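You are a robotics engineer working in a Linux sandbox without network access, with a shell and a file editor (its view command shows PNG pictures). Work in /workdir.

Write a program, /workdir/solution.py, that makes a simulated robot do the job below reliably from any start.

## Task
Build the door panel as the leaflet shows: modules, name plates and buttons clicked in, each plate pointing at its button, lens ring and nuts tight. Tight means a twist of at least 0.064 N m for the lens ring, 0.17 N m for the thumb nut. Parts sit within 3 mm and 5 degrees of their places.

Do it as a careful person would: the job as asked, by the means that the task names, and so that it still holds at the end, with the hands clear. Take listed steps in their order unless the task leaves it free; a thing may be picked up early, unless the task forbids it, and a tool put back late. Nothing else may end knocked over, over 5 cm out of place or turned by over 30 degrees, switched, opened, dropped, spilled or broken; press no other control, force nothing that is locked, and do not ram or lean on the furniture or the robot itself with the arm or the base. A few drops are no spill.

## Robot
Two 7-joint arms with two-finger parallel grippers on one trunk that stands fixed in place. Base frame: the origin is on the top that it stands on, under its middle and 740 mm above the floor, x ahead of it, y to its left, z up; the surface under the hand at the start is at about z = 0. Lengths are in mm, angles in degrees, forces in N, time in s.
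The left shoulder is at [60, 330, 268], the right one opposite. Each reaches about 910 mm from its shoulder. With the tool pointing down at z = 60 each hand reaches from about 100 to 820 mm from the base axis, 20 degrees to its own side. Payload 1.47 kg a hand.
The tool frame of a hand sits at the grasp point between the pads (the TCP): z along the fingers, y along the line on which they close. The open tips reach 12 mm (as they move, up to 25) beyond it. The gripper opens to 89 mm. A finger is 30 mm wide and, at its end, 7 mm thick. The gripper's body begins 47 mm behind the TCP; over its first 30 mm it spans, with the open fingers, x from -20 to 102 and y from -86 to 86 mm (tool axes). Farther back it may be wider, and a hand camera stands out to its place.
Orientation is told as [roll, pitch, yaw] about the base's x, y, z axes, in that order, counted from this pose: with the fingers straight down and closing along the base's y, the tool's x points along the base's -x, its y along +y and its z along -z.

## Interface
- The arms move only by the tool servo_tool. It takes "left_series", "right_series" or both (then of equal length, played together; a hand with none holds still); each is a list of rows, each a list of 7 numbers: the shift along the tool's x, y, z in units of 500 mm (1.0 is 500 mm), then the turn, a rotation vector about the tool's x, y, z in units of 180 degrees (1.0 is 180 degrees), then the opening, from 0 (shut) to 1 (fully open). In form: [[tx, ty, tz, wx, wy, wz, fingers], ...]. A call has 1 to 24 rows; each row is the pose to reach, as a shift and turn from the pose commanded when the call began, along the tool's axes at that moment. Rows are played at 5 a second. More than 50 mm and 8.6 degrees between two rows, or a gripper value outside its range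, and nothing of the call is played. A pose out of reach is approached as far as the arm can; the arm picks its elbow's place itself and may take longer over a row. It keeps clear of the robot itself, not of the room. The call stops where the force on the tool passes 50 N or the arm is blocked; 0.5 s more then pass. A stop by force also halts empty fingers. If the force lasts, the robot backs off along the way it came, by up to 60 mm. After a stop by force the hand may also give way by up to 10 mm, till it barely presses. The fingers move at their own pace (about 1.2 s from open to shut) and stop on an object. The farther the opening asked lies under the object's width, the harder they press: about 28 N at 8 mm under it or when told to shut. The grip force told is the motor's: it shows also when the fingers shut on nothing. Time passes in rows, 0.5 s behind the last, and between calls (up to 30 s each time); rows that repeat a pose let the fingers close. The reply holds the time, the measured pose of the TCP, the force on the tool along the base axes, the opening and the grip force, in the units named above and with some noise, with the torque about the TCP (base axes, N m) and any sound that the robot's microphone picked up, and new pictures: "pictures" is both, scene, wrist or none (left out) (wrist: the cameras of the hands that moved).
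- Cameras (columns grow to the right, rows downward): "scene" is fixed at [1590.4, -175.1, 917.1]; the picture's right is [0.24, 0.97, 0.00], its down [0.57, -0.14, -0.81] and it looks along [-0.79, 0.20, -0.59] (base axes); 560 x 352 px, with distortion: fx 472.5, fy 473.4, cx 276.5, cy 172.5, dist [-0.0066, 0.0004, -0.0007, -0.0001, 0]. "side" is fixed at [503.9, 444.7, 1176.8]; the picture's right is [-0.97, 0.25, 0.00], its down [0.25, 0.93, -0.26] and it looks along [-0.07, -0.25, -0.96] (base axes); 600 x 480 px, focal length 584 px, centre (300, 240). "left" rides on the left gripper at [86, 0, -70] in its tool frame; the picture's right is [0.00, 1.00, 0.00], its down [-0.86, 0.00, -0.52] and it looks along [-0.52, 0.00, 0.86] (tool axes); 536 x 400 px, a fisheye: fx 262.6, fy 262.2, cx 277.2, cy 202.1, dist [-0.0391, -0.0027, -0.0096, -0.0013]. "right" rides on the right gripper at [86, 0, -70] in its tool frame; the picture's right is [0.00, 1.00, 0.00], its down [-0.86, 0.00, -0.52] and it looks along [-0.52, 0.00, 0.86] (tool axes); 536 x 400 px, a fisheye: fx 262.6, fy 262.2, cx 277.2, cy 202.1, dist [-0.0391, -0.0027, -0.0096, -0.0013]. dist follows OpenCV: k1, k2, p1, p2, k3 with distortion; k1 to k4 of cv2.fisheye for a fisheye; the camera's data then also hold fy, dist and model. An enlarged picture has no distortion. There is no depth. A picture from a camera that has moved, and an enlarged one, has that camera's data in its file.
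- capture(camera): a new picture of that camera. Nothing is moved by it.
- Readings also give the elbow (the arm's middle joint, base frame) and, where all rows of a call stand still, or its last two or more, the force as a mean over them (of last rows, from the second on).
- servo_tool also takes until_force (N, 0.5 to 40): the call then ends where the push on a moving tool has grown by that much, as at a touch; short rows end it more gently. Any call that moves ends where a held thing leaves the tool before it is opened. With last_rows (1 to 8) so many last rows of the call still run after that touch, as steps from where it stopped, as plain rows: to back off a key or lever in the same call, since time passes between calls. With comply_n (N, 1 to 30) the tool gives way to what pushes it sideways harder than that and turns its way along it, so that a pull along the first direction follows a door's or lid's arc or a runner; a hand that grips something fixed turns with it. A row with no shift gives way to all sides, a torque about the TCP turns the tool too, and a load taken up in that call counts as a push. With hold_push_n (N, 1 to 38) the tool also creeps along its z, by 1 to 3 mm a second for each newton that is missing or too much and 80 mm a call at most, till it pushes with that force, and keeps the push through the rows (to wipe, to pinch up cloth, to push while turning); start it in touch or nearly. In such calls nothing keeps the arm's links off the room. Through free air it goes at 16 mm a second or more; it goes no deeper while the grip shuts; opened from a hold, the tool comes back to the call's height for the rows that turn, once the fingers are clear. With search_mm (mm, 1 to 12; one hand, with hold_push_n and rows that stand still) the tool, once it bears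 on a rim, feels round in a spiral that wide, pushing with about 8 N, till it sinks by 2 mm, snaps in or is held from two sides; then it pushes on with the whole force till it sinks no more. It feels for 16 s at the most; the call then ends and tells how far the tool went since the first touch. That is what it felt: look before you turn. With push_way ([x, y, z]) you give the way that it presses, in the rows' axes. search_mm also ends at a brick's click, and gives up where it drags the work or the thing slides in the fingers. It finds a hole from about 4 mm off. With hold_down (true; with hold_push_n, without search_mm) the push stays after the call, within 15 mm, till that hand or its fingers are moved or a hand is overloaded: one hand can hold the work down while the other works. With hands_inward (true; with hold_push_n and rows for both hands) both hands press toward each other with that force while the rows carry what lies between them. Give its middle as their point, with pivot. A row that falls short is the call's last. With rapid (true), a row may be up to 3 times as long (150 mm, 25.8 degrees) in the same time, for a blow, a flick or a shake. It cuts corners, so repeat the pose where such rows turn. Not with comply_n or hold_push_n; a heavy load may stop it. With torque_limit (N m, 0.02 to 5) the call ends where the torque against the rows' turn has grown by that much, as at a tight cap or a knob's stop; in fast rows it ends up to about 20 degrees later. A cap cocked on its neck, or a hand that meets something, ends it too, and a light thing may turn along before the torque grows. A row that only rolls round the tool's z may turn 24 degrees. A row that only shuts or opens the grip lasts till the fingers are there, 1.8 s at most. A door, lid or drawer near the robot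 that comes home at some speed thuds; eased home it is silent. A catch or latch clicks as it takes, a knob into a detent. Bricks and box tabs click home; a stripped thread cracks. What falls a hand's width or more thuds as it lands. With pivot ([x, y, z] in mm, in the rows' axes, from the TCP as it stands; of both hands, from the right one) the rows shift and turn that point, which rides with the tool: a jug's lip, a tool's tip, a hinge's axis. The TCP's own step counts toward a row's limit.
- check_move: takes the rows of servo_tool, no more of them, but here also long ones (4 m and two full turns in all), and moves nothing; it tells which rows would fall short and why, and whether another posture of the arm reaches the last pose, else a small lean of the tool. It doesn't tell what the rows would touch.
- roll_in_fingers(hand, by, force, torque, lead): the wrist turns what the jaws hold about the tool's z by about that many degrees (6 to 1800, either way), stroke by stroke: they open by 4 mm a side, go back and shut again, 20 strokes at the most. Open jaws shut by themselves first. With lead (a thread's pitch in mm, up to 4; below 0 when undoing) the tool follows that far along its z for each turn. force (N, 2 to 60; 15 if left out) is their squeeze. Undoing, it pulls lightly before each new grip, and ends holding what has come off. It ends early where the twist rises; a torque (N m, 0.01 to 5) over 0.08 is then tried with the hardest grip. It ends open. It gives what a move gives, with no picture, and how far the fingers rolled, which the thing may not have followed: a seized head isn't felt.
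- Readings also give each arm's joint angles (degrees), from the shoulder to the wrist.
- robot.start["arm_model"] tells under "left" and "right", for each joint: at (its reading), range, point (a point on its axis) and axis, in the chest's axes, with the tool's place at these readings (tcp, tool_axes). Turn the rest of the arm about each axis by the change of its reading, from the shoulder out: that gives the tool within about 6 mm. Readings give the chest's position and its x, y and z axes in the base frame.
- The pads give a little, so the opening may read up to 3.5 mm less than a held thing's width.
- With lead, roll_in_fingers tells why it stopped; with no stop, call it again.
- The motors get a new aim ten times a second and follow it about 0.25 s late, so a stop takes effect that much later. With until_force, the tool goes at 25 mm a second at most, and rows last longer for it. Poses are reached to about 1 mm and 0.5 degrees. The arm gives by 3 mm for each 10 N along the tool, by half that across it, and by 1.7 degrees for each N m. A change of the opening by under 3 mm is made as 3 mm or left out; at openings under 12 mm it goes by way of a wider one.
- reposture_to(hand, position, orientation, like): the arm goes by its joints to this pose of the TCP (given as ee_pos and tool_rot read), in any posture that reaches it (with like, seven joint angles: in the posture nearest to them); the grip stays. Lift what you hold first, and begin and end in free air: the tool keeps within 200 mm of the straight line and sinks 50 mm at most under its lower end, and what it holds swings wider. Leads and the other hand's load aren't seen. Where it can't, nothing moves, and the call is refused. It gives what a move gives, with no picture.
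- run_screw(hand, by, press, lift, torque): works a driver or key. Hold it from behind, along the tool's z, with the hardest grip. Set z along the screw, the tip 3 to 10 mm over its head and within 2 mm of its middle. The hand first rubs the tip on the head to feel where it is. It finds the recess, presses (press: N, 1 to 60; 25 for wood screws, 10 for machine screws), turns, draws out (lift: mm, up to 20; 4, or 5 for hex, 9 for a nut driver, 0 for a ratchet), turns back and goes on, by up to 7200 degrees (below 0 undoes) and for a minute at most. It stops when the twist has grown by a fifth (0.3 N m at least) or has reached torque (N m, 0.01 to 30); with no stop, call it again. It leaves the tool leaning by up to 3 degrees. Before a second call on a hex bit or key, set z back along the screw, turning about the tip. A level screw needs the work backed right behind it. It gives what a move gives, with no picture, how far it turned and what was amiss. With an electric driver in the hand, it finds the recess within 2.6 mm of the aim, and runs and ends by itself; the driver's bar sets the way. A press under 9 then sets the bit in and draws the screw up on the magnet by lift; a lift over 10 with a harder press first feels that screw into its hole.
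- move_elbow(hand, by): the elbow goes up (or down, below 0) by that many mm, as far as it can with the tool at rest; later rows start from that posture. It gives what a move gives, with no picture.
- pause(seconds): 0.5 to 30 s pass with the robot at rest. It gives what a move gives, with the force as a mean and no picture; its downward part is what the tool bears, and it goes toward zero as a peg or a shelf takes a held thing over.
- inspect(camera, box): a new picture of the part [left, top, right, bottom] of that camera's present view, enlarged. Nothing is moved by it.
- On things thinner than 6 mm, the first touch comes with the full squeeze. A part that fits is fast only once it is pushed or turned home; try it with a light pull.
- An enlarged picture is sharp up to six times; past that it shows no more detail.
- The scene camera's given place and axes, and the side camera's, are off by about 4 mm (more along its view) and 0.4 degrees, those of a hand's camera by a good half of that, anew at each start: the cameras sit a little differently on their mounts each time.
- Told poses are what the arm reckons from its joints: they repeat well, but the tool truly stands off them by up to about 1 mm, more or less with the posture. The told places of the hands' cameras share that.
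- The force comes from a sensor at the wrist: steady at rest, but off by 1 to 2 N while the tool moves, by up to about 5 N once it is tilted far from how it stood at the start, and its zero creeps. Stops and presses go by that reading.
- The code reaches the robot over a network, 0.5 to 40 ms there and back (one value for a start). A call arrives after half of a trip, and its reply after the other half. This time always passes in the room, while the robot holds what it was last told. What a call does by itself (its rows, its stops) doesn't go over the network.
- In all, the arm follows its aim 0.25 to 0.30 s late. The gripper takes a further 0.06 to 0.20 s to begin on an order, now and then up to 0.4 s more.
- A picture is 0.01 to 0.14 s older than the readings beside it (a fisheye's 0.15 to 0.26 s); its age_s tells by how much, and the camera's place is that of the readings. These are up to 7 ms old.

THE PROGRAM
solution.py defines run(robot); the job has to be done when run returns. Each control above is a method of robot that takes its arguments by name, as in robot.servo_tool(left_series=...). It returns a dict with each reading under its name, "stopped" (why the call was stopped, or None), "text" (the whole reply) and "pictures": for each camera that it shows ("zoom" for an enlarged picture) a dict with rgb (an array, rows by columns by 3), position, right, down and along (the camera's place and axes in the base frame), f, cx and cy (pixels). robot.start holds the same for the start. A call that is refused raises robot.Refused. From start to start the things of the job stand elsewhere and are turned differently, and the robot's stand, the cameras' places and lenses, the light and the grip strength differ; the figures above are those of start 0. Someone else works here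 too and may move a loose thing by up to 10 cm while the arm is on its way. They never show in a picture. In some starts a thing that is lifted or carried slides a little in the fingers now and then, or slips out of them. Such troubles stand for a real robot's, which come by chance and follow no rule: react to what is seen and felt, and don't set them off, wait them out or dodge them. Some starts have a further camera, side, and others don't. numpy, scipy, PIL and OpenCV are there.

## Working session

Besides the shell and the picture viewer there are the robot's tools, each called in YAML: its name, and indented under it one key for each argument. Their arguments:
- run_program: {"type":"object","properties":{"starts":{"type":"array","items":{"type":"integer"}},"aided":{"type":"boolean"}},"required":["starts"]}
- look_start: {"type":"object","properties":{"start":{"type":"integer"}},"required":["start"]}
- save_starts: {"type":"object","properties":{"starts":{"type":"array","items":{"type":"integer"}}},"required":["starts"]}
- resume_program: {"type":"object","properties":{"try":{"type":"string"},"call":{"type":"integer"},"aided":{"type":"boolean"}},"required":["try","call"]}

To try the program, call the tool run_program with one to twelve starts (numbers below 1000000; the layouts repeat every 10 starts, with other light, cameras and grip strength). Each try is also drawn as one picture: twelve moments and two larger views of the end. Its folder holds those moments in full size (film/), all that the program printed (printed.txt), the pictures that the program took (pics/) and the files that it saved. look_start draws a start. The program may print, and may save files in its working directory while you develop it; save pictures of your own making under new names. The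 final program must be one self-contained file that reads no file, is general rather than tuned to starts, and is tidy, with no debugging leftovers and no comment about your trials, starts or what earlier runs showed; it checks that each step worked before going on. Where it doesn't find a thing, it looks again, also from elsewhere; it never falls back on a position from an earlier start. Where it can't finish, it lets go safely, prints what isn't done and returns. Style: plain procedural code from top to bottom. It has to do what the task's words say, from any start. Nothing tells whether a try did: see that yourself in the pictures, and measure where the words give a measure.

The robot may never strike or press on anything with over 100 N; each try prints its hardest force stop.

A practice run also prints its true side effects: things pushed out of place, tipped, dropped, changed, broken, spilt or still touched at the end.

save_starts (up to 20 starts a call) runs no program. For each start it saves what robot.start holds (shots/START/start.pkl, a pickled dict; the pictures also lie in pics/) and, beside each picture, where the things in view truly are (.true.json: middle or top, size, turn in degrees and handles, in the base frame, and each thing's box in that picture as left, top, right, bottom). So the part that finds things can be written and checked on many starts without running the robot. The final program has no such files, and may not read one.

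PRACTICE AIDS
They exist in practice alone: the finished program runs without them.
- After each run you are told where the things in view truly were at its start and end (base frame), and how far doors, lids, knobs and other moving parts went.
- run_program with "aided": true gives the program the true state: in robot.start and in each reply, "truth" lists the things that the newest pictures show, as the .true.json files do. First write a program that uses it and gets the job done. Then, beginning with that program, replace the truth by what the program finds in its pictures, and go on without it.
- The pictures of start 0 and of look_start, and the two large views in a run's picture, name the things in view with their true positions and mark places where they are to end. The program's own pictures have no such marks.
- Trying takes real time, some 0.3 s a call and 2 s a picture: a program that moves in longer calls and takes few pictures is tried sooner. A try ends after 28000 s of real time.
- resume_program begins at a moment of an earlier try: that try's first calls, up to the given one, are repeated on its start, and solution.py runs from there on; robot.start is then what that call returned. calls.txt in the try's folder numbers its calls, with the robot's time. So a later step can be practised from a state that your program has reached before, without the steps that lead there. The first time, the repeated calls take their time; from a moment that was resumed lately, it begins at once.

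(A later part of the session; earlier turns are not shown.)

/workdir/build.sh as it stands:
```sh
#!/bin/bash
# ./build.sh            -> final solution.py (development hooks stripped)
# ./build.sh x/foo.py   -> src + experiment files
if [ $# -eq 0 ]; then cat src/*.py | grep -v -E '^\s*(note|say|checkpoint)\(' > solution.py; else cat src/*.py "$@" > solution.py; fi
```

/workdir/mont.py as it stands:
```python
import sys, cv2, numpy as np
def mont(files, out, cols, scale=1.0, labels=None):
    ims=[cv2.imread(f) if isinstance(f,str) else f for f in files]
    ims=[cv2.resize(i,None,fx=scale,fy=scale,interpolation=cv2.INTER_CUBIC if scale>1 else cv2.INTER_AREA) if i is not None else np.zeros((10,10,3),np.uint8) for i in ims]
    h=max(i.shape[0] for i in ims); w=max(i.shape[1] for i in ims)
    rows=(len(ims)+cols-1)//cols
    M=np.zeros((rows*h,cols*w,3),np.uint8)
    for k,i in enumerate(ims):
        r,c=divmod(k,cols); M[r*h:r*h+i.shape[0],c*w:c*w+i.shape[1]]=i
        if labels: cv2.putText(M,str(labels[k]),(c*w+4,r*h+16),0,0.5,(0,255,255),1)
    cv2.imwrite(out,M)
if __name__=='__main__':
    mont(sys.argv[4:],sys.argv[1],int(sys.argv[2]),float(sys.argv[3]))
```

```bash
cd /workdir; cat src/i_plan.py src/j_hand.py src/k_build.py
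```

```text
# ---------------------------------------------------------------- planning how to hold a part
# A pinch is a box in the part's frame, the axis across which the fingers close on it, the depth
# to which the pads should cover it, and a cost. A hold is the tool's pose in the part's frame.

PINCHES = {kind: [(limits, 1, 9, 0), (limits, 0, 9, 0)] for kind, half in (("camera", 25.9), ("speaker", 22), ("reader", 18))
           for limits in [(-half, half, -27, 27, 0, 29.4)]} | dict(
    plate=[((-9, 9, -15, 8, 0, 15), 0, 6, 0), ((-2, 2, -15, 15, 0, 15), 1, 8, 3), ((-9, 9, -15, 8, 0, 15), 2, 8, 1)],
    block=[((-16, 16, -28, 28, 0, 20), 0, 7, 0), ((-25, 16, -42, 42, 0, 20), 1, 7, 4)],
    rail=[((-70, 70, 4, 7, 11, 30), 1, 12, 0), ((-70, 70, -7, 7, 0, 10.2), 2, 8, 0)],
    ring=[((-1, 1, -14.5, 14.5, 0, 11), 1, 8, 0)], button=[((-1, 1, -8, 8, 0.5, 15), 1, 7, 0)],
    nut=[((-1, 1, -11.5, 11.5, 4.8, 14.9), 1, 9, 0)])
STEEPEST = 62


def opening_for(width, extra):
    return int(np.clip(round(width + extra), 7 + extra, FULL_GAP))


@lru_cache(maxsize=None)
def hold_groups(kind):
    """Holds that differ only in where the pads lie: their width, the holds, and a cost for each."""
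    form, groups = SHAPES[kind], []
    for (limits, axis, depth, extra), side, angle in product(PINCHES[kind], (1, -1), range(0, 360, 15)):
        if side < 0 and not PERIOD[kind]:
            continue
        low, high = np.reshape(limits, (3, 2)).T
        width, across, lines = high[axis] - low[axis], side * np.eye(3)[axis], np.linspace(low, high, 41)[1::2].T
        lines[axis] = (low + high)[axis] / 2
        face = np.stack(np.meshgrid(*(np.unique(line) for line in lines)), -1).reshape(-1, 3)
        ahead = apply(pose(turn=angle * across), -UP if axis < 2 else vec(0, 1, 0))
        frame = pose_of_axes(np.cross(across, ahead), across, ahead, face.mean(0))
        x, _, z = apply(inverse(frame), face).T
        asides = np.linspace(-1, 1, 9) * np.clip(np.abs(x).max(), 12, 48)
        aside, tip = np.array(list(product(asides, z.min() + vec(3.5, 4.5, 5.5, 7, 8.5, 10, 12, 15, 19, 24)))).T
        covered = (np.abs(x - aside[:, None]) < 13.5) & (z < tip[:, None]) & (z > tip[:, None] - 30)
        spans = np.delete(high - low, axis)
        cover = covered.mean(1) * spans.prod() / (depth * min(spans[0], 27))
        pressed = covered @ face / np.maximum(covered.sum(1), 1)[:, None]
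        cost = extra + 5 * np.maximum(1 - cover, 0) ** 1.5 + np.abs(aside) / 12 + length(pressed - form["middle"]) / 25
        holds = frame @ pose(np.c_[aside, 0 * tip, tip - tip_reach(width)])
        groups.append(dict(width=round(width), holds=holds[cover > 0.35], cost=cost[cover > 0.35], frame=frame,
                           coaxial=((aside == 0) & (angle == 0))[cover > 0.35]))
    return groups


def alike(kind, T):
    """The poses in which a part looks the same as in this one."""
    return T @ spin(np.arange(0, 360, PERIOD[kind] or 20))


def backed(T, distance):
    return T @ pose((0, 0, -distance))


def hover(T):
    """Where the tool waits before it goes in to this pose, or after it has come out."""
    return lifted(backed(T, 30), 50)


def turn_costs(hand, groups, poses):
    """For each group of holds and each pose of the part, what the tool's lean and the arm's posture cost."""
    tools = poses @ np.array([group["holds"][np.argmin(group["cost"])] for group in groups])[:, None]
    lean = angle_between(tools[..., :3, 2], -UP)
    cost, fair = np.full(lean.shape, np.inf), lean < STEEPEST
    cost[fair] = (lean[fair] / 30) ** 2 + np.maximum(*(best_posture(hand, T)[1] for T in (tools[fair], hover(tools[fair]))))
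    return cost


def room_costs(thing, group, T, extra):
    """For each hold of a group, what it costs to be close to other things while the part is in this pose."""
    narrow, wide = group["width"], opening_for(group["width"], extra)
    room, free = np.full(len(group["holds"]), 4.0), np.arange(len(group["holds"]))
    for tools in (backed(T @ group["holds"], distance) for distance in (0, 15, 30)):
        room[free] = np.minimum(room[free], clearance(hand_shape(narrow, wide), tools[free], resting(thing), 4))
        free = np.flatnonzero(room > 0.6)
    own = clearance(hand_shape(min(narrow + 4, wide), wide), group["holds"], [dict(thing, pose=pose())], 4)
    return np.where((room > 0.6) & (own > 0.9), 0.25 * (4 - room) ** 1.5, np.inf)


def plan_move(thing, goals, extras, hands=HANDS, coaxial=False, worst=14.0):
    """The cheapest way for one hand to take a part and bring it to one of the goals, or None.

    extras are further costs of the goals. With coaxial, the tool's z must lie on the part's axis.
    """
    groups = [group for group in hold_groups(thing["kind"]) if len(group["cost"]) and (group["coaxial"].any() or not coaxial)]
    starts, choices, best = alike(thing["kind"], thing["pose"]), [], None
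    for hand in hands:
        taking = turn_costs(hand, groups, starts)
        for failed_hand, T in thing.get("failed", []):
            frames = starts @ np.array([group["frame"] for group in groups])[:, None]
            taking += 3 * (failed_hand == hand) * (length(turn_of(frames @ inverse(T))) < 25)
        useful = np.flatnonzero(taking.min(1) < worst)
        if len(useful):
            setting = turn_costs(hand, [groups[k] for k in useful], goals) + extras
            total = taking[useful, :, None] + setting[:, None] + [[[groups[k]["cost"].min()]] for k in useful]
            choices += [(total[k, i, j], hand, useful[k], i, j) for k, i, j in np.argwhere(total < worst)]
    at_start = lru_cache(maxsize=None)(lambda k, i: room_costs(thing, groups[k], starts[i], 10))
    at_goal = lru_cache(maxsize=None)(lambda k, j: room_costs(thing, groups[k], goals[j], 6))
    for least, hand, k, i, j in sorted(choices):
        if least > (best["cost"] - 0.7 if best else worst) or at_start.cache_info().misses + at_goal.cache_info().misses > 500:
            break
        cost = least - groups[k]["cost"].min() + np.where(groups[k]["coaxial"] | (not coaxial), groups[k]["cost"], np.inf)
        cost = cost + at_start(k, i)
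        cost = cost + at_goal(k, j) if cost.min() < worst else cost
        if cost.min() < (best["cost"] if best else worst):
            best = dict(cost=cost.min(), thing=thing, hand=hand, width=groups[k]["width"], start=starts[i], goal=goals[j],
                        hold=groups[k]["holds"][np.argmin(cost)])
    return best


def rest_of(thing):
    """How far, in degrees, the way that a part lies is from upright."""
    ups = np.array(RESTS[thing["kind"]], float)
    return angle_between(ups[np.argmax(ups @ thing["pose"][2, :3])], UP)


def spare_poses(thing, tilt):
    """Poses to put a part down in at a few free and handy spots, at most this far from upright, and their costs."""
    form, reach = thing["form"], min(length(thing["form"]["size"][:2]) / 2, 50)
    spots = np.array(list(product(range(-320, 321, 40), range(-215, 0, 25), [0])), float)
    spots = spots[np.abs(mat_rim(spots)) > reach + 4]
    spots = panel()["pose"] @ pose(spots - MAT_TOP * (mat_rim(spots) > 0)[:, None] * UP)
    costs = length(spots[:, :3, 3] - 0.6 * centre(panel()) - 0.4 * centre(thing)) / 200
    costs -= clearance(shape([cylinder(0, 0, reach, 1, 30, 15)]), spots, screens(thing), 50) / 15
    spare, poses, extras = 9 * (tilt < rest_of(thing)), [], []  # turning a part over needs room below it
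    for _ in range(3):
        k = np.argmin(costs)
        for up, yaw in product(RESTS[thing["kind"]], range(0, 360, 20)):
            if angle_between(vec(*up), UP) < tilt + 1:
                poses.append(spots[k] @ lying(form, up, yaw, spare))
                extras.append(costs[k] / 2 + angle_between(vec(*up), UP) / 15)
        costs[length(spots[:, :3, 3] - spots[k, :3, 3]) < 110] = np.inf
    poses, extras = np.array(poses), np.array(extras)
    rims = mat_rim(apply(inverse(panel()["pose"]) @ poses, form["corners"]))
    free = (clearance(form, poses, screens(thing)) > 10) & ((rims.max(1) < 0) | (rims.min(1) > 3))
    return poses[free], extras[free] - extras.min()


def plan_set_down(thing):
    """A move that leaves a part more upright, or else at a handier spot; or None."""
    for tilt in sorted({max(rest_of(thing) - 40, 0), rest_of(thing)}):
        plan = plan_move(thing, *spare_poses(thing, tilt), worst=18)
        if plan:
            return plan
    return None


# ---------------------------------------------------------------- taking and putting

def corners_of(thing):
    return apply(thing["pose"], thing["form"]["corners"])


def find_again(thing):
    """Looks for a part that is not where it was, first around that place and then everywhere."""
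    THINGS[:] = [other for other in THINGS if other is not thing]
    spot, views = apply(inverse(panel()["pose"]), centre(thing))[:2], []
    stops = sorted(((hand, stop) for hand in HANDS for stop in SURVEY[hand]), key=lambda s: length(s[1] - centre(thing)[:2]))
    for some, reach in ((stops[:3], 130 + thing["form"]["size"].max() / 2), (stops[3:], 1500)):
        views += [view for view in (overview(hand, stop) for hand, stop in sorted(some)) if view]
        if not find_parts([thing["name"]], views, np.maximum(spot - reach, TABLE[0]), np.minimum(spot + reach, TABLE[1])):
            THINGS[-1].update(found_again=True, failed=thing.get("failed", []))
            return


def confirm(hand, thing):
    """Fits a resting part anew from where the hand waits, and makes sure that it is still there."""
    form, others = thing["form"], screens(thing)
    views = [photo(hand, corners_of(thing), 15)]
    plumb = np.arange(3) == np.argmax(np.abs(thing["pose"][2, :3]))
    slack = np.r_[np.where(plumb, 0.3, 3), np.where(plumb, 8, 0.5)]
    fits = [fit(form, T, views, slack, (2, 1.5, 1, 0.7, 0.5, 0.5), others) for T in nearby(thing["kind"], thing["pose"])[:5]]
    scores = [edge_score(form, T, views, others) for T in fits]
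    note("confirm", thing, max(scores), inverse(thing["pose"]) @ fits[np.argmax(scores)])
    if max(scores) < (0.15 if thing.get("found_again") else 0.3):
        thing["lost"] = True
        raise Trouble(f"the {thing['name']} is not where it was")
    thing["pose"] = fits[np.argmax(scores)]


def take(plan):
    """Picks a part up as planned."""
    hand, thing, width = plan["hand"], plan["thing"], plan["width"]
    thing["pose"] = plan["start"]
    go(hand, hover(thing["pose"] @ plan["hold"]), opening_for(width, 10))
    confirm(hand, thing)
    grip = thing["pose"] @ plan["hold"]
    if not set_elbow(hand, [backed(grip, 30), grip]):
        raise Trouble(f"the {hand} arm has no room to take the {thing['name']}")
    glide(hand, backed(grip, 30))
    if not touch(hand, grip, 5, 4):
        settle(hand, grip, 0.9)
    if length(tool(hand)[:3, 3] - grip[:3, 3]) > 2.5:
        raise Trouble(f"the fingers met something on the way to the {thing['name']}")
    set_fingers(hand, max(width - 10, 0))
    note("grip", thing, gap(hand) - width, inverse(grip) @ tool(hand))
    if not max(width - 4, 1) < gap(hand) < width + 2:
        set_fingers(hand, opening_for(width, 10))
        thing["lost"] = True
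        raise Trouble(f"the fingers did not close on the {thing['name']}")
    off = (inverse(grip) @ tool(hand))[:3, 3] * (1, 0, 1)
    thing.update(hand=hand, width=width, hold=plan["hold"] @ pose(off), found_again=False)
    glide(hand, lifted(tool(hand), 70))


def measure(hand, thing):
    """Fits a held part anew, since it may have shifted between the fingers."""
    form, views = thing["form"], [photo(hand, corners_of(thing), 8)]
    pinched = np.arange(3) == np.argmax(np.abs(thing["hold"][:3, 1]))
    slack = np.r_[np.where(pinched, 0.3, 1), np.where(pinched, 3, 0.5)]
    fits = [fit(form, thing["pose"], views, slack, (1.5, 1, 0.7, 0.5, 0.5))]
    scores = [edge_score(form, fits[0], views)]
    if scores[0] < 0.35 or length(apply(fits[0], form["middle"]) - centre(thing)) > 1.2:
        slack = np.r_[np.where(pinched, 0.3, 5), np.where(pinched, 10, 1)]
        fits += [fit(form, lifted(thing["pose"], -down), views, slack, (3, 2, 1.5, 1, 0.7, 0.5, 0.5)) for down in (0, 3, 6)]
        scores += [edge_score(form, T, views) - 0.01 for T in fits[1:]]
    note("in hand", thing, max(scores), inverse(tool(hand)) @ fits[np.argmax(scores)] @ thing["hold"])
    if max(scores) > 0.15:
        thing.update(pose=fits[np.argmax(scores)], hold=inverse(fits[np.argmax(scores)]) @ tool(hand))


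def let_go(hand):
    """Opens the fingers and draws the hand back."""
    thing = held(hand)
    thing["hand"] = None
    set_fingers(hand, opening_for(thing["width"], 6))
    glide(hand, backed(tool(hand), 30), 15)


def put_down(hand, goal):
    """Lowers the held part onto the mat or table and leaves it there."""
    thing = held(hand)
    go(hand, lifted(goal, 60) @ thing["hold"])
    measure(hand, thing)
    glide(hand, lifted(goal, 12) @ thing["hold"])
    ground = min(clearance(thing["form"], goal[None], [top])[0] for top in things_of("table", "mat"))
    touch(hand, lifted(goal, -ground - 3) @ thing["hold"], 4, 1.5)
    let_go(hand)
    thing["pose"] = lifted(goal, -ground)
    glide(hand, lifted(tool(hand), 50))


def free_hand(hand):
    """After a mishap: lifts the hand clear, and puts down what it still holds."""
    thing = held(hand)
    if thing:
        glide(hand, lifted(tool(hand), max(110 - corners_of(thing)[:, 2].min(), 0)))
        goals, extras = spare_poses(thing, rest_of(thing))
        group = dict(width=thing["width"], holds=thing["hold"][None], cost=[0])
        costs = turn_costs(hand, [group], goals)[0] + extras
        costs += [min(room_costs(thing, group, T, 6)[0], 50) if cost < np.inf else 0 for T, cost in zip(goals, costs)]
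        put_down(hand, goals[np.argmin(costs)])
    elif tool(hand)[2, 3] < 110:
        glide(hand, hover(tool(hand)), 15)


# ---------------------------------------------------------------- building
# Seats are poses in the panel's frame. For each kind: how far above its seat a part first meets
# the panel, and how far above it the part stays when it is in but not yet pressed or screwed home.

ENTRY = dict.fromkeys(BAYS, 18) | dict(ring=6, plate=6, button=6, rail=8, block=30, nut=10)
PROUD = dict.fromkeys(BAYS, 3.5) | dict(ring=2, plate=1.2, button=1, rail=0, block=4, nut=6)
CLICKING = (*BAYS, "plate", "button")
THREADS = dict(ring=(0.75, 0.11), nut=(1.0, 0.27))  # pitch and tightening torque in N m
STEPS = ([(kind, pose([(x, 0, 12)])) for kind, x in BAYS.items()] + [("ring", pose([(BAYS["camera"], 0, 42)]))]
         + [(colour + " plate", pose([(x, PLATE_Y, PANEL_TOP)])) for colour, x in ROWS.items()]
         + [("button", pose([(x, BUTTON_Y, PANEL_TOP)])) for x in ROWS.values()]
         + 2 * [("rail", spin([0, 180]) @ pose((0, RAIL_Y, PANEL_TOP)))]
         + 2 * [("block", spin([0, 180]) @ pose((STUD_X, 0, PANEL_TOP)))]
         + 2 * [("nut", spin([0, 180]) @ pose((STUD_X, 0, PANEL_TOP + 20)))])


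def limit_of(kind):
    """The height above its seat below which a part is in, and not on a rim."""
    return 13 if kind in BAYS else min(PROUD[kind] + 4, (PROUD[kind] + ENTRY[kind]) / 2)


def sight_panel(hand, seat):
    """A view of the panel around a seat, and the panel's pose as this hand sees it from there."""
    view = photo(hand, [apply(panel()["pose"] @ seat, (0, 0, 10))], 90)
    others = [thing for thing in resting() if thing["done"]]
    T = fit(SHAPES["panel"], panel()["pose"], [view], (1, 1, 0.7, 0.1, 0.1, 0.2), (1.5, 1, 0.7, 0.5, 0.5), others)
    note("panel", panel(), edge_score(SHAPES["panel"], T, [view], others), inverse(panel()["pose"] @ seat) @ T @ seat)
    return view, T


def fetch(name, seats):
    """Picks up a part of this name in a way that lets it be set in; returns the hand and the seat."""
    kind = name.split()[-1]
    seats = np.concatenate([alike(kind, seat) for seat in seats])
    goals = lifted(panel()["pose"] @ seats, min(PROUD[kind], 4))
    for worst in (7, 11, 14, 14):
        loose, plans = [thing for thing in THINGS if thing["name"] == name and not thing["done"]], []
        for thing in loose:
            if not any(plan["cost"] < 3 for plan in plans):
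                plans += filter(None, [plan_move(thing, goals, 0, coaxial=kind in THREADS, worst=worst)])
        plan = min(plans, key=lambda plan: plan["cost"], default=None) or next(filter(None, map(plan_set_down, loose)), None)
        if not plan:
            break
        say(plan)
        plan["thing"].setdefault("failed", []).append((plan["hand"], plan["start"] @ plan["hold"]))
        take(plan)
        if plans:
            return plan["hand"], seats[np.argmin(np.abs(goals - plan["goal"]).max((1, 2)))]
        put_down(plan["hand"], plan["goal"])
    raise Trouble(f"no hand can take the {name}")


def set_in(hand, seat):
    """Lowers the held part into its seat."""
    thing = held(hand)
    kind, above = thing["kind"], lifted(seat, ENTRY[thing["kind"]] + 22)
    go(hand, lifted(panel()["pose"] @ above, 20) @ thing["hold"])
    if not set_elbow(hand, [panel()["pose"] @ T @ thing["hold"] for T in (above, seat)]):
        raise Trouble(f"the {hand} arm has no room to set the {thing['name']} in")
    for _ in range(3):
        glide(hand, panel()["pose"] @ above @ thing["hold"])
        measure(hand, thing)
        aim = sight_panel(hand, seat)[1] @ seat
        glide(hand, lifted(aim, ENTRY[kind] + 4) @ thing["hold"])
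        settle(hand, lifted(aim, ENTRY[kind] + 4) @ thing["hold"], 0.8 if kind in BAYS else 0.4)
        touch(hand, lifted(aim, min(PROUD[kind], 4) - 3.5) @ thing["hold"], 12 if kind in BAYS else 5, 1.5)
        note("touch", thing, 0, inverse(aim) @ thing["pose"])
        if (thing["pose"] - aim)[2, 3] > limit_of(kind):
            play(hand, [tool(hand)] * 2, hold_push_n=8, search_mm=3)
            note("search", thing, 0, inverse(aim) @ thing["pose"])
        if (thing["pose"] - aim)[2, 3] < limit_of(kind):
            return thing
        glide(hand, lifted(tool(hand), 20), 10)
    raise Trouble(f"the {thing['name']} does not go in")


def check_seat(hand, thing, seat, highest):
    """Makes sure by a picture that a part which the hand has left sits in its seat."""
    view, T = sight_panel(hand, seat)
    others = [other for other in resting(thing) if other["done"]] + [dict(panel(), pose=T)]
    found = fit(thing["form"], T @ seat, [view], (1, 1, 2, 2, 2, 2), (2, 1.5, 1, 0.7, 0.5), others)
    off, score = inverse(T @ seat) @ found, edge_score(thing["form"], found, [view], others)
    note("seated", thing, score, off)
    thing["pose"] = panel()["pose"] @ seat @ off
    if score < 0.15 or length(off[:2, 3]) > 2.5 or off[2, 3] > highest or length(turn_of(off)) > 4.5:
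        thing["lost"] = True
        raise Trouble(f"the {thing['name']} is not in its seat")


def press(hand, thing, seat):
    """Presses a part home with the finger tips, until it clicks."""
    opening, top = (24, 29.4) if thing["kind"] == "camera" else (0, thing["form"]["corners"][:, 2].max())
    tools = panel()["pose"] @ seat @ spin(np.arange(0, 360, 30)) @ pose((0, 0, top + tip_reach(opening))) @ DOWN
    costs = best_posture(hand, tools)[1] + np.abs(polar(hand, tools)[:, 5] - polar(hand, tool(hand))[5]) / 90
    home = tools[np.argmin(costs)]
    go(hand, lifted(home, 50), opening)
    check_seat(hand, thing, seat, limit_of(thing["kind"]) + 1)
    set_elbow(hand, [home])
    glide(hand, lifted(home, limit_of(thing["kind"]) + 4))
    touch(hand, lifted(home, -10), 18, 1.2)
    for force in (30, 38, 48):
        note("press", thing, STATE["clicks"], inverse(home) @ tool(hand))
        if not STATE["clicks"] and force > 38:
            play(hand, line(tool(hand), lifted(tool(hand), -0.3 * force), 0.7))
        elif not STATE["clicks"]:
            play(hand, [tool(hand)] * 5, hold_push_n=force, comply_n=2)
    glide(hand, lifted(tool(hand), 50), 15)
    if not STATE["clicks"]:
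        raise Trouble(f"the {thing['name']} did not click in")


def screw(hand, thing):
    """Turns the held ring or nut until it is tight."""
    lead, torque = THREADS[thing["kind"]]
    thing["hand"], start = None, tool(hand)
    for _ in range(4):
        reply = order("roll_in_fingers", hand=hand, by=1800, torque=torque, lead=lead)
        note("roll", thing, 0, inverse(start) @ tool(hand))
        if "rose to the torque" in reply["text"]:
            break
    OPENING[hand] = gap(hand)
    glide(hand, backed(tool(hand), 30), 15)
    if "rose to the torque" not in reply["text"]:
        raise Trouble(f"the {thing['name']} does not get tight")


def install(name, seats):
    """Fetches a part, sets it in and makes it fast."""
    hand, seat = fetch(name, seats)
    STATE["clicks"] = 0
    thing = set_in(hand, seat)
    if thing["kind"] in THREADS:
        screw(hand, thing)
    else:
        let_go(hand)
    if thing["kind"] in CLICKING and not STATE["clicks"]:
        press(hand, thing, seat)
    else:
        glide(hand, lifted(tool(hand), 30))
        check_seat(hand, thing, seat, 2.5)
    thing.update(done=True, seat=seat, pose=panel()["pose"] @ seat)


def build():
    """Works through the leaflet's steps; a step that fails is tried again."""
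    for name, seats in STEPS:
        if sum(thing["done"] for thing in THINGS if thing["name"] == name) >= [step[0] for step in STEPS].count(name):
            continue
        seats = [seat for seat in seats if not any(
            thing["done"] and length(thing["seat"][:3, 3] - seat[:3, 3]) < 1 for thing in THINGS)]
        for attempt in range(6 if seats else 0):
            try:
                for thing in [thing for thing in THINGS if thing.get("lost")]:
                    find_again(thing)
                install(name, seats)
                break
            except Trouble as trouble:
                print(f"{name}: {trouble}")
                if attempt == 5:
                    raise
                for hand in HANDS:
                    free_hand(hand)


def look_around():
    """Finds the leaflet, the panel and all the parts."""
    for hand in HANDS:
        glide(hand, lifted(tool(hand), 400 - tool(hand)[2, 3]))
    for hand in HANDS:
        T = from_polar(hand, PARKED[hand])
        reposture(hand, T, posture(hand, T[None], 0)[0][0])
    views = survey()
    T = find_leaflet(views)
    if T is not None:
        add_thing("leaflet", "leaflet", T)
    T = find_panel(views)
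    if T is None:
        raise Trouble("the panel is not in sight")
    add_thing("panel", "panel", T)
    T = calibrate("right", views)
    panel()["pose"] = (T + calibrate("left", views)) / 2
    add_thing("mat", "mat", panel()["pose"])
    return find_parts([name for name, _ in STEPS], views, *TABLE)


def run(robot):
    begin(robot)
    try:
        look_around()
        build()
    except Trouble as trouble:
        print("Not done:", trouble)
    for hand in HANDS:
        with suppress(Trouble):
            park(hand)
```

```bash
cd /workdir; cat x/dbg.py x/full.py res.py; ls runs; nproc; free -g
```

```text
# ================= development only
import pickle, time
SHOTS = []
T0 = time.time()
_make_view = make_view
def make_view(picture, hand, T, g):
    v = _make_view(picture, hand, T, g)
    import inspect as _i
    tag = "<".join(f.function for f in _i.stack()[2:5])
    SHOTS.append(dict(picture, rgb=cv2.imencode('.png', picture['rgb'])[1], tag=tag, hand=hand, pose=(T[:3, 3], T[:3, :3]), gap=g, mount=MOUNT[hand].copy(), joints=STATE[hand + "_joint angles"],
                      time=STATE["time"], things=[(t["name"], t["kind"], t["pose"].copy(), t["hand"]) for t in THINGS]))
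    v["index"] = len(SHOTS) - 1
    return v
def dump():
    pickle.dump(SHOTS, open('shots.pkl', 'wb'))
    pickle.dump(([(t["name"], t["kind"], t["pose"]) for t in THINGS], MOUNT), open('things.pkl', 'wb'))
np.set_printoptions(suppress=True, linewidth=200)
_order = order
def order(control, **arguments):
    r = _order(control, **arguments)
    if "leant" in r["text"]: print("!! LEANT", control, extra(r), STATE["left_joint angles"], STATE["right_joint angles"])
    return r
def extra(r): return " | ".join(l for l in r["text"].split("\n") if l and not l.startswith(("left_", "right_", "time", "chest", "left joints", "right joints")))
def st(h, tag=""):
    r = STATE
    print(f"{tag} t={r['time']} real={time.time()-T0:.0f} p={r[h+'_ee_pos']} rpy={r[h+'_tool_rot']} F={r[h+'_wrist_force']} T={r[h+'_ft_torque']} gap={r[h+'_finger_gap']} q={r[h+'_joint angles']}", extra(r))
def show(T): return f"{T[:3,3].round(2)} yaw {heading(T[:3,0]):.2f} tilt {angle_between(T[:3,2],UP):.2f}"

_in_reach = in_reach
def in_reach(hand, poses):
    ok = _in_reach(hand, poses)
    if not ok:
        q = joints_of(hand)
        for T in poses: q = solve(hand, T[None], q, np.ones(7), 4)[0]
        t = STATE["text"]; print("   refused:", hand, len(poses), t[t.find("(row"):][:85].replace("\n", " "), joints_of(hand)[0].round(), q[0].round(), polar(hand, poses[-1]).round())
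    return ok

_reposture = reposture
def reposture(h, T, q):
    q0 = joints_of(h)[0]
    try: _reposture(h, T, q)
    except Trouble: print("   reposture REFUSED", h, q0.round()[:3], q.round()[:3], bool(held(h)), T[2, 3].round()); raise
    if np.abs(joints_of(h)[0] - q).max() > 15: print("   reposture off", h, q0.round()[:3], q.round()[:3], joints_of(h)[0].round()[:3], bool(held(h)))
def note(tag, thing, value, T):
    h = thing["hand"] or ""
    print(f"   {STATE['time']:.0f} {tag} {value:.2f} d{T[:3,3].round(1)} r{turn_of(T).round(1)}", brief() if tag in ("touch", "search", "press", "roll") else "")
def brief():
    t = extra(STATE)
    for a, b in (("the force on the tool changed by as much as was asked", "TOUCH"), ("stopped in ", ""), ("the twist at the wrist rose to the torque asked for", "TIGHT")): t = t.replace(a, b)
    import re
    return re.sub(r"stops so far[^|]*\|?|; the commanded[^|]*|\((left|right) hand\)", "", t)[:130] + f" F{max((STATE[h + '_wrist_force'] for h in HANDS), key=length)}"
def say(p):
    h = p["hand"]; A, B = p["start"] @ p["hold"], p["goal"] @ p["hold"]
    print(f"{p['thing']['name']} t={STATE['time']:.0f} real={time.time()-T0:.0f} {h} c{p['cost']:.1f} w{p['width']} tip{apply(p['hold'], (0, 0, tip_reach(p['width']))).round(1)} A{polar(h, A).round().astype(int)} B{polar(h, B).round().astype(int)}")

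CHECKS = []
def checkpoint(tag):
    CHECKS.append(dict(tag=tag, time=STATE["time"], things=[{k: v for k, v in t.items() if k != "form"} for t in THINGS], mount=dict(MOUNT), arm=ARM, opening=dict(OPENING),
                       lens={h: dict(l, rgb=l["rgb"].shape) for h, l in LENS.items()}))
    CHECKS[-1] = pickle.loads(pickle.dumps(CHECKS[-1])); pickle.dump(CHECKS, open('checks.pkl', 'wb'))
def restore(robot, c):
    STATE.update(robot.start, robot=robot, clicks=0); ARM.update(c["arm"]); MOUNT.update(c["mount"]); OPENING.update(c["opening"])
    LENS.update({h: dict(l, rgb=np.zeros(l["rgb"], np.uint8)) for h, l in c["lens"].items()})
    THINGS[:] = [dict(t, form=SHAPES[t["kind"]]) for t in c["things"]]
    order("pause", seconds=0.5)
_install = install
def install(name, *a):
    checkpoint(name); return _install(name, *a)

_run = run
def run(robot):
    try: _run(robot)
    finally:
        print("end", STATE["time"], "real", round(time.time() - T0)); dump()
#!/usr/bin/env python3
# ./res.py RUN_DIR            lists checkpoints;   ./res.py RUN_DIR K [x/exp.py]   builds solution.py that resumes there
import sys,pickle,base64,os,zlib
d=sys.argv[1]; C=pickle.load(open(d+'/checks.pkl','rb')); calls=[l.split() for l in open(d+'/calls.txt') if l.split()[0].isdigit()]
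num=lambda c:max([int(l[0]) for l in calls if float(l[1])<=c['time']+.01] or [0])
if len(sys.argv)<3:
    print(' | '.join(f"{k} {c['tag']} call {num(c)}" for k,c in enumerate(C))); sys.exit()
c=C[int(sys.argv[2])]
open('x/res.py','w').write(f"""
import base64, zlib
CHECK = pickle.loads(zlib.decompress(base64.b64decode({base64.b64encode(zlib.compress(pickle.dumps(c)))!r})))
def begin(robot): restore(robot, CHECK)
def look_around(): return []
""")
os.system('./build.sh x/dbg.py x/res.py '+' '.join(sys.argv[3:])+' x/full.py'); print(c['tag'],'call',num(c))
002_start1
003_start1
004_start1
005_start5
006_start5
007_start1
008_start1
009_start21
009_start25
010_start1
011_start1
012_start1
013_start1
014_start1
015_start9
016_start9
017_start30
017_start31
017_start32
017_start33
017_start34
017_start35
017_start36
017_start37
017_start38
017_start39
018_start31
019_start31
020_start30
020_start32
020_start33
020_start34
020_start36
020_start37
020_start39
021_start46
023_start46
024_start42
024_start56
2
               total        used        free      shared  buff/cache   available
Mem:               3           0           3           0           0           3
Swap:              0           0           0
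```

```bash
cd /workdir; cat t36.py; cat t35.py; cat t20.py; cat mock.py | head -120; ./res.py runs/024_start56; ./res.py runs/024_start42
```

```text
from dev import *
import sys
np.set_printoptions(suppress=True,linewidth=200)
L,g=lib(); d=sys.argv[1]; s=int(d.split('start')[1]); V,th=run_views(L,g,d,s)
C=pickle.load(open(d+'/checks.pkl','rb'))[0]
L.THINGS[:]=[dict(t,form=L.SHAPES[t['kind']]) for t in C['things']]
print(compare(L,L.THINGS,s))
name=sys.argv[2]; t=[t for t in L.THINGS if t['name']==name][0]; print(t['pose'].round(2))
W=[v for v in V if v['tag'].startswith('study') and v['time']<C['time']+1]
L.THINGS[:]=[x for x in L.THINGS if x is not t]
sharp=L.sharp_views(L.apply(t['pose'],t['form']['corners'])*[1,1,0]+[0,0,16],W)[:3]; print([v['index'] if 'index' in v else v['time'] for v in sharp])
M=L.pose(t['form']['middle']); ims=[]
for turn in ((0,0,0),(180,0,0),(0,180,0)):
    T=t['pose']@M@L.pose(turn=turn)@L.inverse(M); m,_,T=L.best_fit(t['kind'],L.nearby(t['kind'],T),sharp,L.screens()); print(turn,round(m,2),L.edge_score(t['form'],T,sharp).round(2),show(L,T))
    if turn[1]==0: ims+=[draw(L,v,[(t['form'],T)],1.5,crop=400) for v in sharp[:2]]
ims+=[cv2.resize(v['rgb'][:,:,::-1],(400,400)) for v in V if v['tag'].startswith('confirm')][1:5]
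cv2.imwrite('v/a.png',np.vstack([np.hstack(ims[:4]),np.hstack(ims[4:8])]))
# whole job on the kinematic mock, vision stubbed
from t30 import *
from mock import Mock
for s in map(int,sys.argv[1:]):
    L,g=world(s); m=Mock(g,s%10); L.STATE['robot']=m; t0=time.time(); print('==',s)
    if s%10 in(5,8): L.THINGS[:]=[t for t in L.THINGS if t['kind']!='leaflet']
    g['note']=lambda *a:0
    def say(p):
        m.width[p['hand']]=p['width']
        if VERB: print(p['thing']['name'],p['hand'],round(p['cost'],1),round(m.t),m.calls,round(time.time()-t0))
    g['say']=say
    for f in('confirm','measure','check_seat'): g[f]=lambda *a:0
    g['sight_panel']=lambda h,seat:(0,L.panel()['pose'])
    lg=g['let_go']
    def let_go(h): m.width[h]=0; lg(h)
    g['let_go']=let_go
    rp=g['reposture']
    def reposture(h,T,q):
        if VERB: print('    reposture',h,L.joints_of(h)[0].round(),q.round())
        rp(h,T,q)
    g['reposture']=reposture
    for h in L.HANDS:
        T=L.from_polar(h,L.PARKED[h]); rp(h,T,L.posture(h,T[None],0)[0][0])
    try: L.build(); [L.park(h) for h in L.HANDS]
    except L.Trouble as e: print('FAILED',e)
    print('  sim',round(m.t),'calls',m.calls,'cpu',round(time.time()-t0))
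# offline find_parts on recorded views: python3 t20.py RUN START
from dev import *
import sys,time
np.set_printoptions(suppress=True,linewidth=200)
def offline(L,g,run,s,verbose=False):
    V,th=run_views(L,g,glob.glob(f'runs/{run}_start{s}')[0],s)
    for t in th:
        if t['kind'] in('leaflet','panel','mat'): L.add_thing(t['name'],t['kind'],t['pose'])
    wide=[v for v in V if 'study' not in v['tag']]; close=[v for v in V if 'study' in v['tag']]
    def study(spots,views):
        if not views: views+=close
    g['study']=study
    t0=time.time(); left=L.find_parts(NAMES,wide,(-590,-245),(590,300))
    print(s,'left',left,'views',len(V),'cpu',round(time.time()-t0)); print('  ',compare(L,L.THINGS,s,verbose))
    return V
if __name__=='__main__':
    for s in sys.argv[2:]:
        L,g=lib(); offline(L,g,sys.argv[1],int(s))
import pickle,numpy as np
class Mock:
    class Refused(Exception): pass
    def __init__(s,g,start):
        s.g=g; s.start=pickle.load(open(f'shots/{start}/start.pkl','rb')); s.q={h:np.array([s.start[h+'_joint angles']]) for h in('left','right')}
        s.gap={h:88.8 for h in s.q}; s.t=0; s.calls=0; s.width={h:0 for h in s.q}; s.minease=99
    def T(s,h): return s.g['forward'](h,s.q[h])[2][0]
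    def reply(s,text='',stopped=None,**k):
        g=s.g; r=dict(time=round(s.t,1),text=text,stopped=stopped,pictures={}); s.calls+=1
        for h in s.q:
            T=s.T(h); r[h+'_ee_pos']=T[:3,3].round(1).tolist(); r[h+'_tool_rot']=g['Rotation'].from_matrix((T@g['DOWN'])[:3,:3]).as_euler('xyz',degrees=True).round(1).tolist()
            r[h+'_joint angles']=s.q[h][0].round(1).tolist(); r[h+'_finger_gap']=s.gap[h]; r[h+'_wrist_force']=[0,0,0]; r[h+'_ft_torque']=[0,0,0]; r[h+'_grasp_force']=0
        r.update(k); return r
    def servo_tool(s,left_series=None,right_series=None,**o):
        g=s.g
        for h,rows in(('left',left_series),('right',right_series)):
            if not rows: continue
            assert 1<=len(rows)<=24,len(rows)
            T0=s.T(h); last=np.eye(4)
            for r in np.array(rows):
                D=g['pose'](r[:3]*500,r[3:6]*180); E=g['inverse'](last)@D; last=D; w=g['turn_of'](E)
                assert np.linalg.norm(E[:3,3])<=50 and (np.linalg.norm(w)<=8.6 or (np.linalg.norm(w[:2])<.5 and abs(w[2])<=24.01)),(E,w)
                s.q[h],m=g['solve'](h,(T0@D)[None],s.q[h],np.ones(7),6); s.gap[h]=max(r[6]*88.8,s.width[h] if r[6]*88.8<s.width[h]-2 and s.gap[h]>=s.width[h] else 0); s.t+=.2
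                e=g['arm_ease'](h,s.q[h],m)[0]
                if e<-8: print('   MOCK ease',h,round(e),s.q[h].round())
        s.t+=.5
        return s.reply('snap' if o.get('hold_push_n',0)>20 else '')
    def roll_in_fingers(s,hand,**k): s.gap[hand]+=8; s.t+=60; return s.reply('rose to the torque')
    def check_move(s,**k): return s.reply('every row is in reach')
    def move_elbow(s,**k): return s.reply()
    def pause(s,**k): return s.reply()
    def reposture_to(s,hand,position,orientation,like): s.q[hand]=np.array([like]); s.t+=2; return s.reply()
    def inspect(s,camera,box):
        assert 0<=box[0]<box[2]<=536 and 0<=box[1]<box[3]<=400,box
        L=s.start['pictures'][camera]; f=L['f']; a=(np.array(box,float).reshape(2,2)-(L['cx'],L['cy']))/f; a=np.tan(a); F=536/(a[1]-a[0]).mean()
        return s.reply(pictures={'zoom':dict(rgb=np.zeros((536,536,3),np.uint8),f=F,cx=-a[0,0]*F,cy=-a[0,1]*F)})
def load():
    g={'__name__':'sol'}; exec(compile(open('solution.py').read(),'solution.py','exec'),g); return g
if __name__=='__main__':
    import sys
    g=load(); m=Mock(g,int(sys.argv[1])); g['run'](m); print(m.t,m.calls)
0 camera call 198 | 1 speaker call 227 | 2 reader call 253 | 3 reader call 331 | 4 reader call 331 | 5 reader call 331 | 6 reader call 331 | 7 reader call 331
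0 camera call 197 | 1 speaker call 222 | 2 speaker call 278 | 3 speaker call 349 | 4 reader call 379 | 5 reader call 490 | 6 reader call 490 | 7 reader call 490 | 8 reader call 490 | 9 reader call 490
```

```bash
cd /workdir; cat runs/024_start56/printed.txt | cut -c1-220 | head -60; ls runs/024_start56; cat dev.py; cat t19.py
```

```text
camera t=242 real=316 right c2.1 w54 tip[-2.   0.  22.3] A[ -8 409  44 -10  11  42] B[ 22 477  67  14   6 -67]
   279 confirm 0.61 d[1.2 0.2 0.1] r[ 0.  -0.   0.1] 
   285 grip -0.20 d[-0.3  0.2 -0.5] r[-0.   0.1 -0.2] 
   291 in hand 0.56 d[-0.1  0.  -0.4] r[ 0.  -0.7 -0.1] 
   291 panel 0.24 d[-0.   0.3 -0.1] r[-0.  0.  0.] 
   295 touch 0.00 d[-0.   0.   9.9] r[ 0.2  0.1 -0.1] row 12 : TOUCH F[-0.4, -0.3, -2.7]
   298 panel 0.35 d[0.1 0.2 0.2] r[-0.  0. -0.] 
   298 seated 0.17 d[ 0.3 -0.3  1.3] r[ 0.2  0.9 -0.2] 
   304 press 0.00 d[ 0.1  0.  -5.5] r[ 0.2 -0.2 -0.2] row 19 : TOUCH F[-2.9, -1.7, 4.2]
   305 press 0.00 d[-0.2 -1.4 -5.6] r[ 0.1 -0.2 -0.2] row 2 : the held thing left the tool F[-1.3, -0.7, 2.5]
   307 press 1.00 d[-0.3 -1.5  0.6] r[ 0.2 -0.1 -0.1] heard: snap F[-6.0, -3.5, 31.6]
speaker t=310 real=376 right c3.3 w54 tip[ 1.8  0.  21.4] A[ -3 724  43   2 -15   7] B[ 30 456  66 -15  -4 -75]
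   316 confirm 0.75 d[1.  0.4 0. ] r[-0.  -0.  -0.1] 
   320 grip -0.20 d[ 0.4 -0.1 -0.2] r[ 0.1  0.  -0.1] 
   reposture REFUSED right [ 152.  -12. -114.] [36.  5.  0.] True 124.0
   327 in hand 0.59 d[0.3 0.  0. ] r[ 0.  -0.3  0. ] 
   327 panel 0.46 d[0.4 0.6 0.6] r[ 0. -0.  0.] 
   332 touch 0.00 d[-0.3 -0.3  5.3] r[ 0.1  0.4 -0.2] row 15 : TOUCH F[-0.4, 0.1, 0.6]
   338 panel 0.34 d[-0.2 -0.1  0. ] r[ 0. -0.  0.] 
   338 seated 0.42 d[-0.2 -0.2 -0.6] r[ 0.3 -1.7 -0. ] 
   344 press 0.00 d[ 0.  -0.5 -5. ] r[ 0.1  0.4 -0.3] row 19 : TOUCH F[-0.9, -0.7, 2.2]
   346 press 0.00 d[ 0.  -0.4 -4.3] r[ 0.7  0.2 -0.4]  F[-2.7, -1.7, 25.4]
   347 press 1.00 d[0.1 1.2 0.2] r[ 1.3  0.2 -0.4] heard: snap F[-2.7, -1.4, 34.8]
reader t=349 real=425 right c1.9 w54 tip[ 0.   0.  18.7] A[ 10 589  49   0   0  81] B[ 35 448  64   0   0 100]
   356 confirm 0.75 d[-0.7 -0.6  0. ] r[-0.   0.  -0.1] 
   361 grip -0.20 d[ 0.2 -0.   0.3] r[ 0.1 -0.1 -0.4] 
   366 in hand 0.60 d[-0.4  0.1 -0.4] r[ 0.1 -0.1  0. ] 
   366 panel 0.56 d[-0.1 -0.1  0.7] r[ 0.  0. -0.] 
   370 touch 0.00 d[-1.1 -0.8  8.5] r[0.2 0.1 0.1] row 14 : TOUCH F[-0.5, -0.2, 0.7]
   374 panel 0.61 d[-0.2 -0.   0.6] r[ 0. -0. -0.] 
   374 seated 0.09 d[-0.2  0.   0.7] r[-0.  -0.3 -0.1] 
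reader: the reader is not in its seat
reader: no hand can take the reader
reader: no hand can take the reader
reader: no hand can take the reader
reader: no hand can take the reader
reader: no hand can take the reader
Not done: no hand can take the reader
end 435.9 real 510
calls.txt
checks.pkl
film
film.png
pics
printed.txt
shots.pkl
solution.py
things.pkl
import glob,pickle,cv2,numpy as np
from mont import mont
def lib(*names):
    g={'__name__':'sol'}
    for f in sorted(glob.glob('src/*.py')):
        if not names or f[4] in names: exec(compile(open(f).read(),f,'exec'),g)
    return type('L',(),{k:(staticmethod(v) if callable(v) else v) for k,v in g.items() if not k.startswith('__')}),g
def old_views(L,run):
    from ds import load
    V=[]
    for d in load(run):
        T=np.eye(4); T[:3,3],T[:3,:3]=d['pose']
        v=L.make_view(d,d['hand'],T,d['gap']); v['tag']=d['tag']; v['m0']=L.inverse(T)@L.pose_of_axes(*(d[k] for k in('right','down','along','position'))); V.append(v)
    for h in('left','right'):
        M=[v['m0'] for v in V if v['hand']==h]
        if M:
            T=np.mean(M,0); T[:3,:3]=L.Rotation.from_matrix(T[:3,:3]).as_matrix(); L.MOUNT[h]=T
    return V
def draw(L,view,items,s=1.0,gamma=0.75,crop=None):
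    im=(255*(view['rgb'][:,:,::-1]/255.)**gamma).astype(np.uint8); im=cv2.resize(im,None,fx=s,fy=s,interpolation=cv2.INTER_CUBIC)
    allp=[]
    for form,T in items:
        e=L.visible_edges(form,T,view)
        if not len(e): continue
        for u in (L.project(view,L.apply(T,e[:,:3]))+.5)*s-.5: cv2.circle(im,(int(u[0]*16),int(u[1]*16)),16,(0,0,255),-1,cv2.LINE_AA,4); allp.append(u)
    if crop and allp:
        c=(np.min(allp,0)+np.max(allp,0))/2; im=cv2.getRectSubPix(im,(crop,crop),tuple(map(float,c)))
    return im
def show(L,T): return f"{T[:3,3].round(2)} yaw {L.heading(T[:3,0]):.2f} tilt {L.angle_between(T[:3,2],L.UP):.2f}"
def pic_views(L,g,start,run='017'):
    import json
    d=glob.glob(f'runs/{run}_start{start}')[0]; V=[]
    S=pickle.load(open(f'shots/{start%10}/start.pkl','rb'))
    class R: pass
    R.start=S; g['begin'](R)
    for k,f in enumerate(sorted(glob.glob(d+'/pics/*_zoom.json'))[:16]):
        p=json.load(open(f)); p['rgb']=cv2.imread(f[:-4]+'png')[:,:,::-1].copy(); h='left' if k<8 else 'right'
        E=L.pose_of_axes(*(p[k] for k in('right','down','along','position')))
        V.append(L.make_view(p,h,E@L.inverse(L.MOUNT[h]),88.8))
    return V
def layout(start):
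    import json
    return json.load(open('layouts.json'))[start%10]
KIND={'side':'rail','end':'block','camera':'camera','speaker':'speaker','reader':'reader','lens':'ring','white':'white plate','yellow':'yellow plate','green':'green plate','call':'button','thumb':'nut'}
NAMES=['camera','speaker','reader','block','block','rail','rail','ring','yellow plate','green plate','white plate','nut','nut','button','button','button']
def compare(L,things,s,full=False):
    row=[]; used=[]
    for th in things:
        name,kind,T=th['name'],th['kind'],th['pose']
        if name not in NAMES: continue
        m=L.apply(T,L.SHAPES[kind]['middle'])
        near=min([x for x in layout(s) if KIND[x['name'].split()[0]]==name],key=lambda x:L.length(m-x['centre'])); d=L.length(m-near['centre'])
        tilt=L.angle_between(T[:3,2],L.UP); dy=L.wrap(L.heading(T[:3,0])-near['yaw']); per=L.PERIOD[kind]; dy=(dy+per/2)%per-per/2 if per else 0
        bad=d>3 or abs(tilt-near['tilt'])>6 or (abs(dy)>4 and near['tilt']<45)
        if near['centre'] in used: row.append('DUP')
        used.append(near['centre'])
        row.append(f"{name[:3]}:{th.get('merit',0):.2f}"+(f"[{'!!' if bad else ''}d{(m-near['centre']).round(1)} tilt{tilt:.0f}/{near['tilt']} dy{dy:.0f}]" if bad or full else ''))
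    return ' '.join(row)
def run_views(L,g,d,start):
    S=pickle.load(open(f'shots/{start%10}/start.pkl','rb'))
    class R: pass
    R.start=S; g['begin'](R); V=[]
    th,M=pickle.load(open(d+'/things.pkl','rb')); L.MOUNT.update(M)
    for p in pickle.load(open(d+'/shots.pkl','rb')):
        p['rgb']=cv2.imdecode(p['rgb'],1); T=np.eye(4); T[:3,3],T[:3,:3]=p['pose']
        v=L.make_view(p,p['hand'],T,p['gap']); v.update(tag=p['tag'],time=p['time'],joints=p['joints'],things=p['things']); V.append(v)
    return V,[dict(name=n,kind=k,pose=T) for n,k,T in th]
from dev import *
import sys
np.set_printoptions(suppress=True,linewidth=200)
L,g=lib(); s=int(sys.argv[2]); V,th=run_views(L,g,f'runs/{sys.argv[1]}_start{s}',s)
print(compare(L,th,s,True).replace('] ',']\n')); print(len(V))
```

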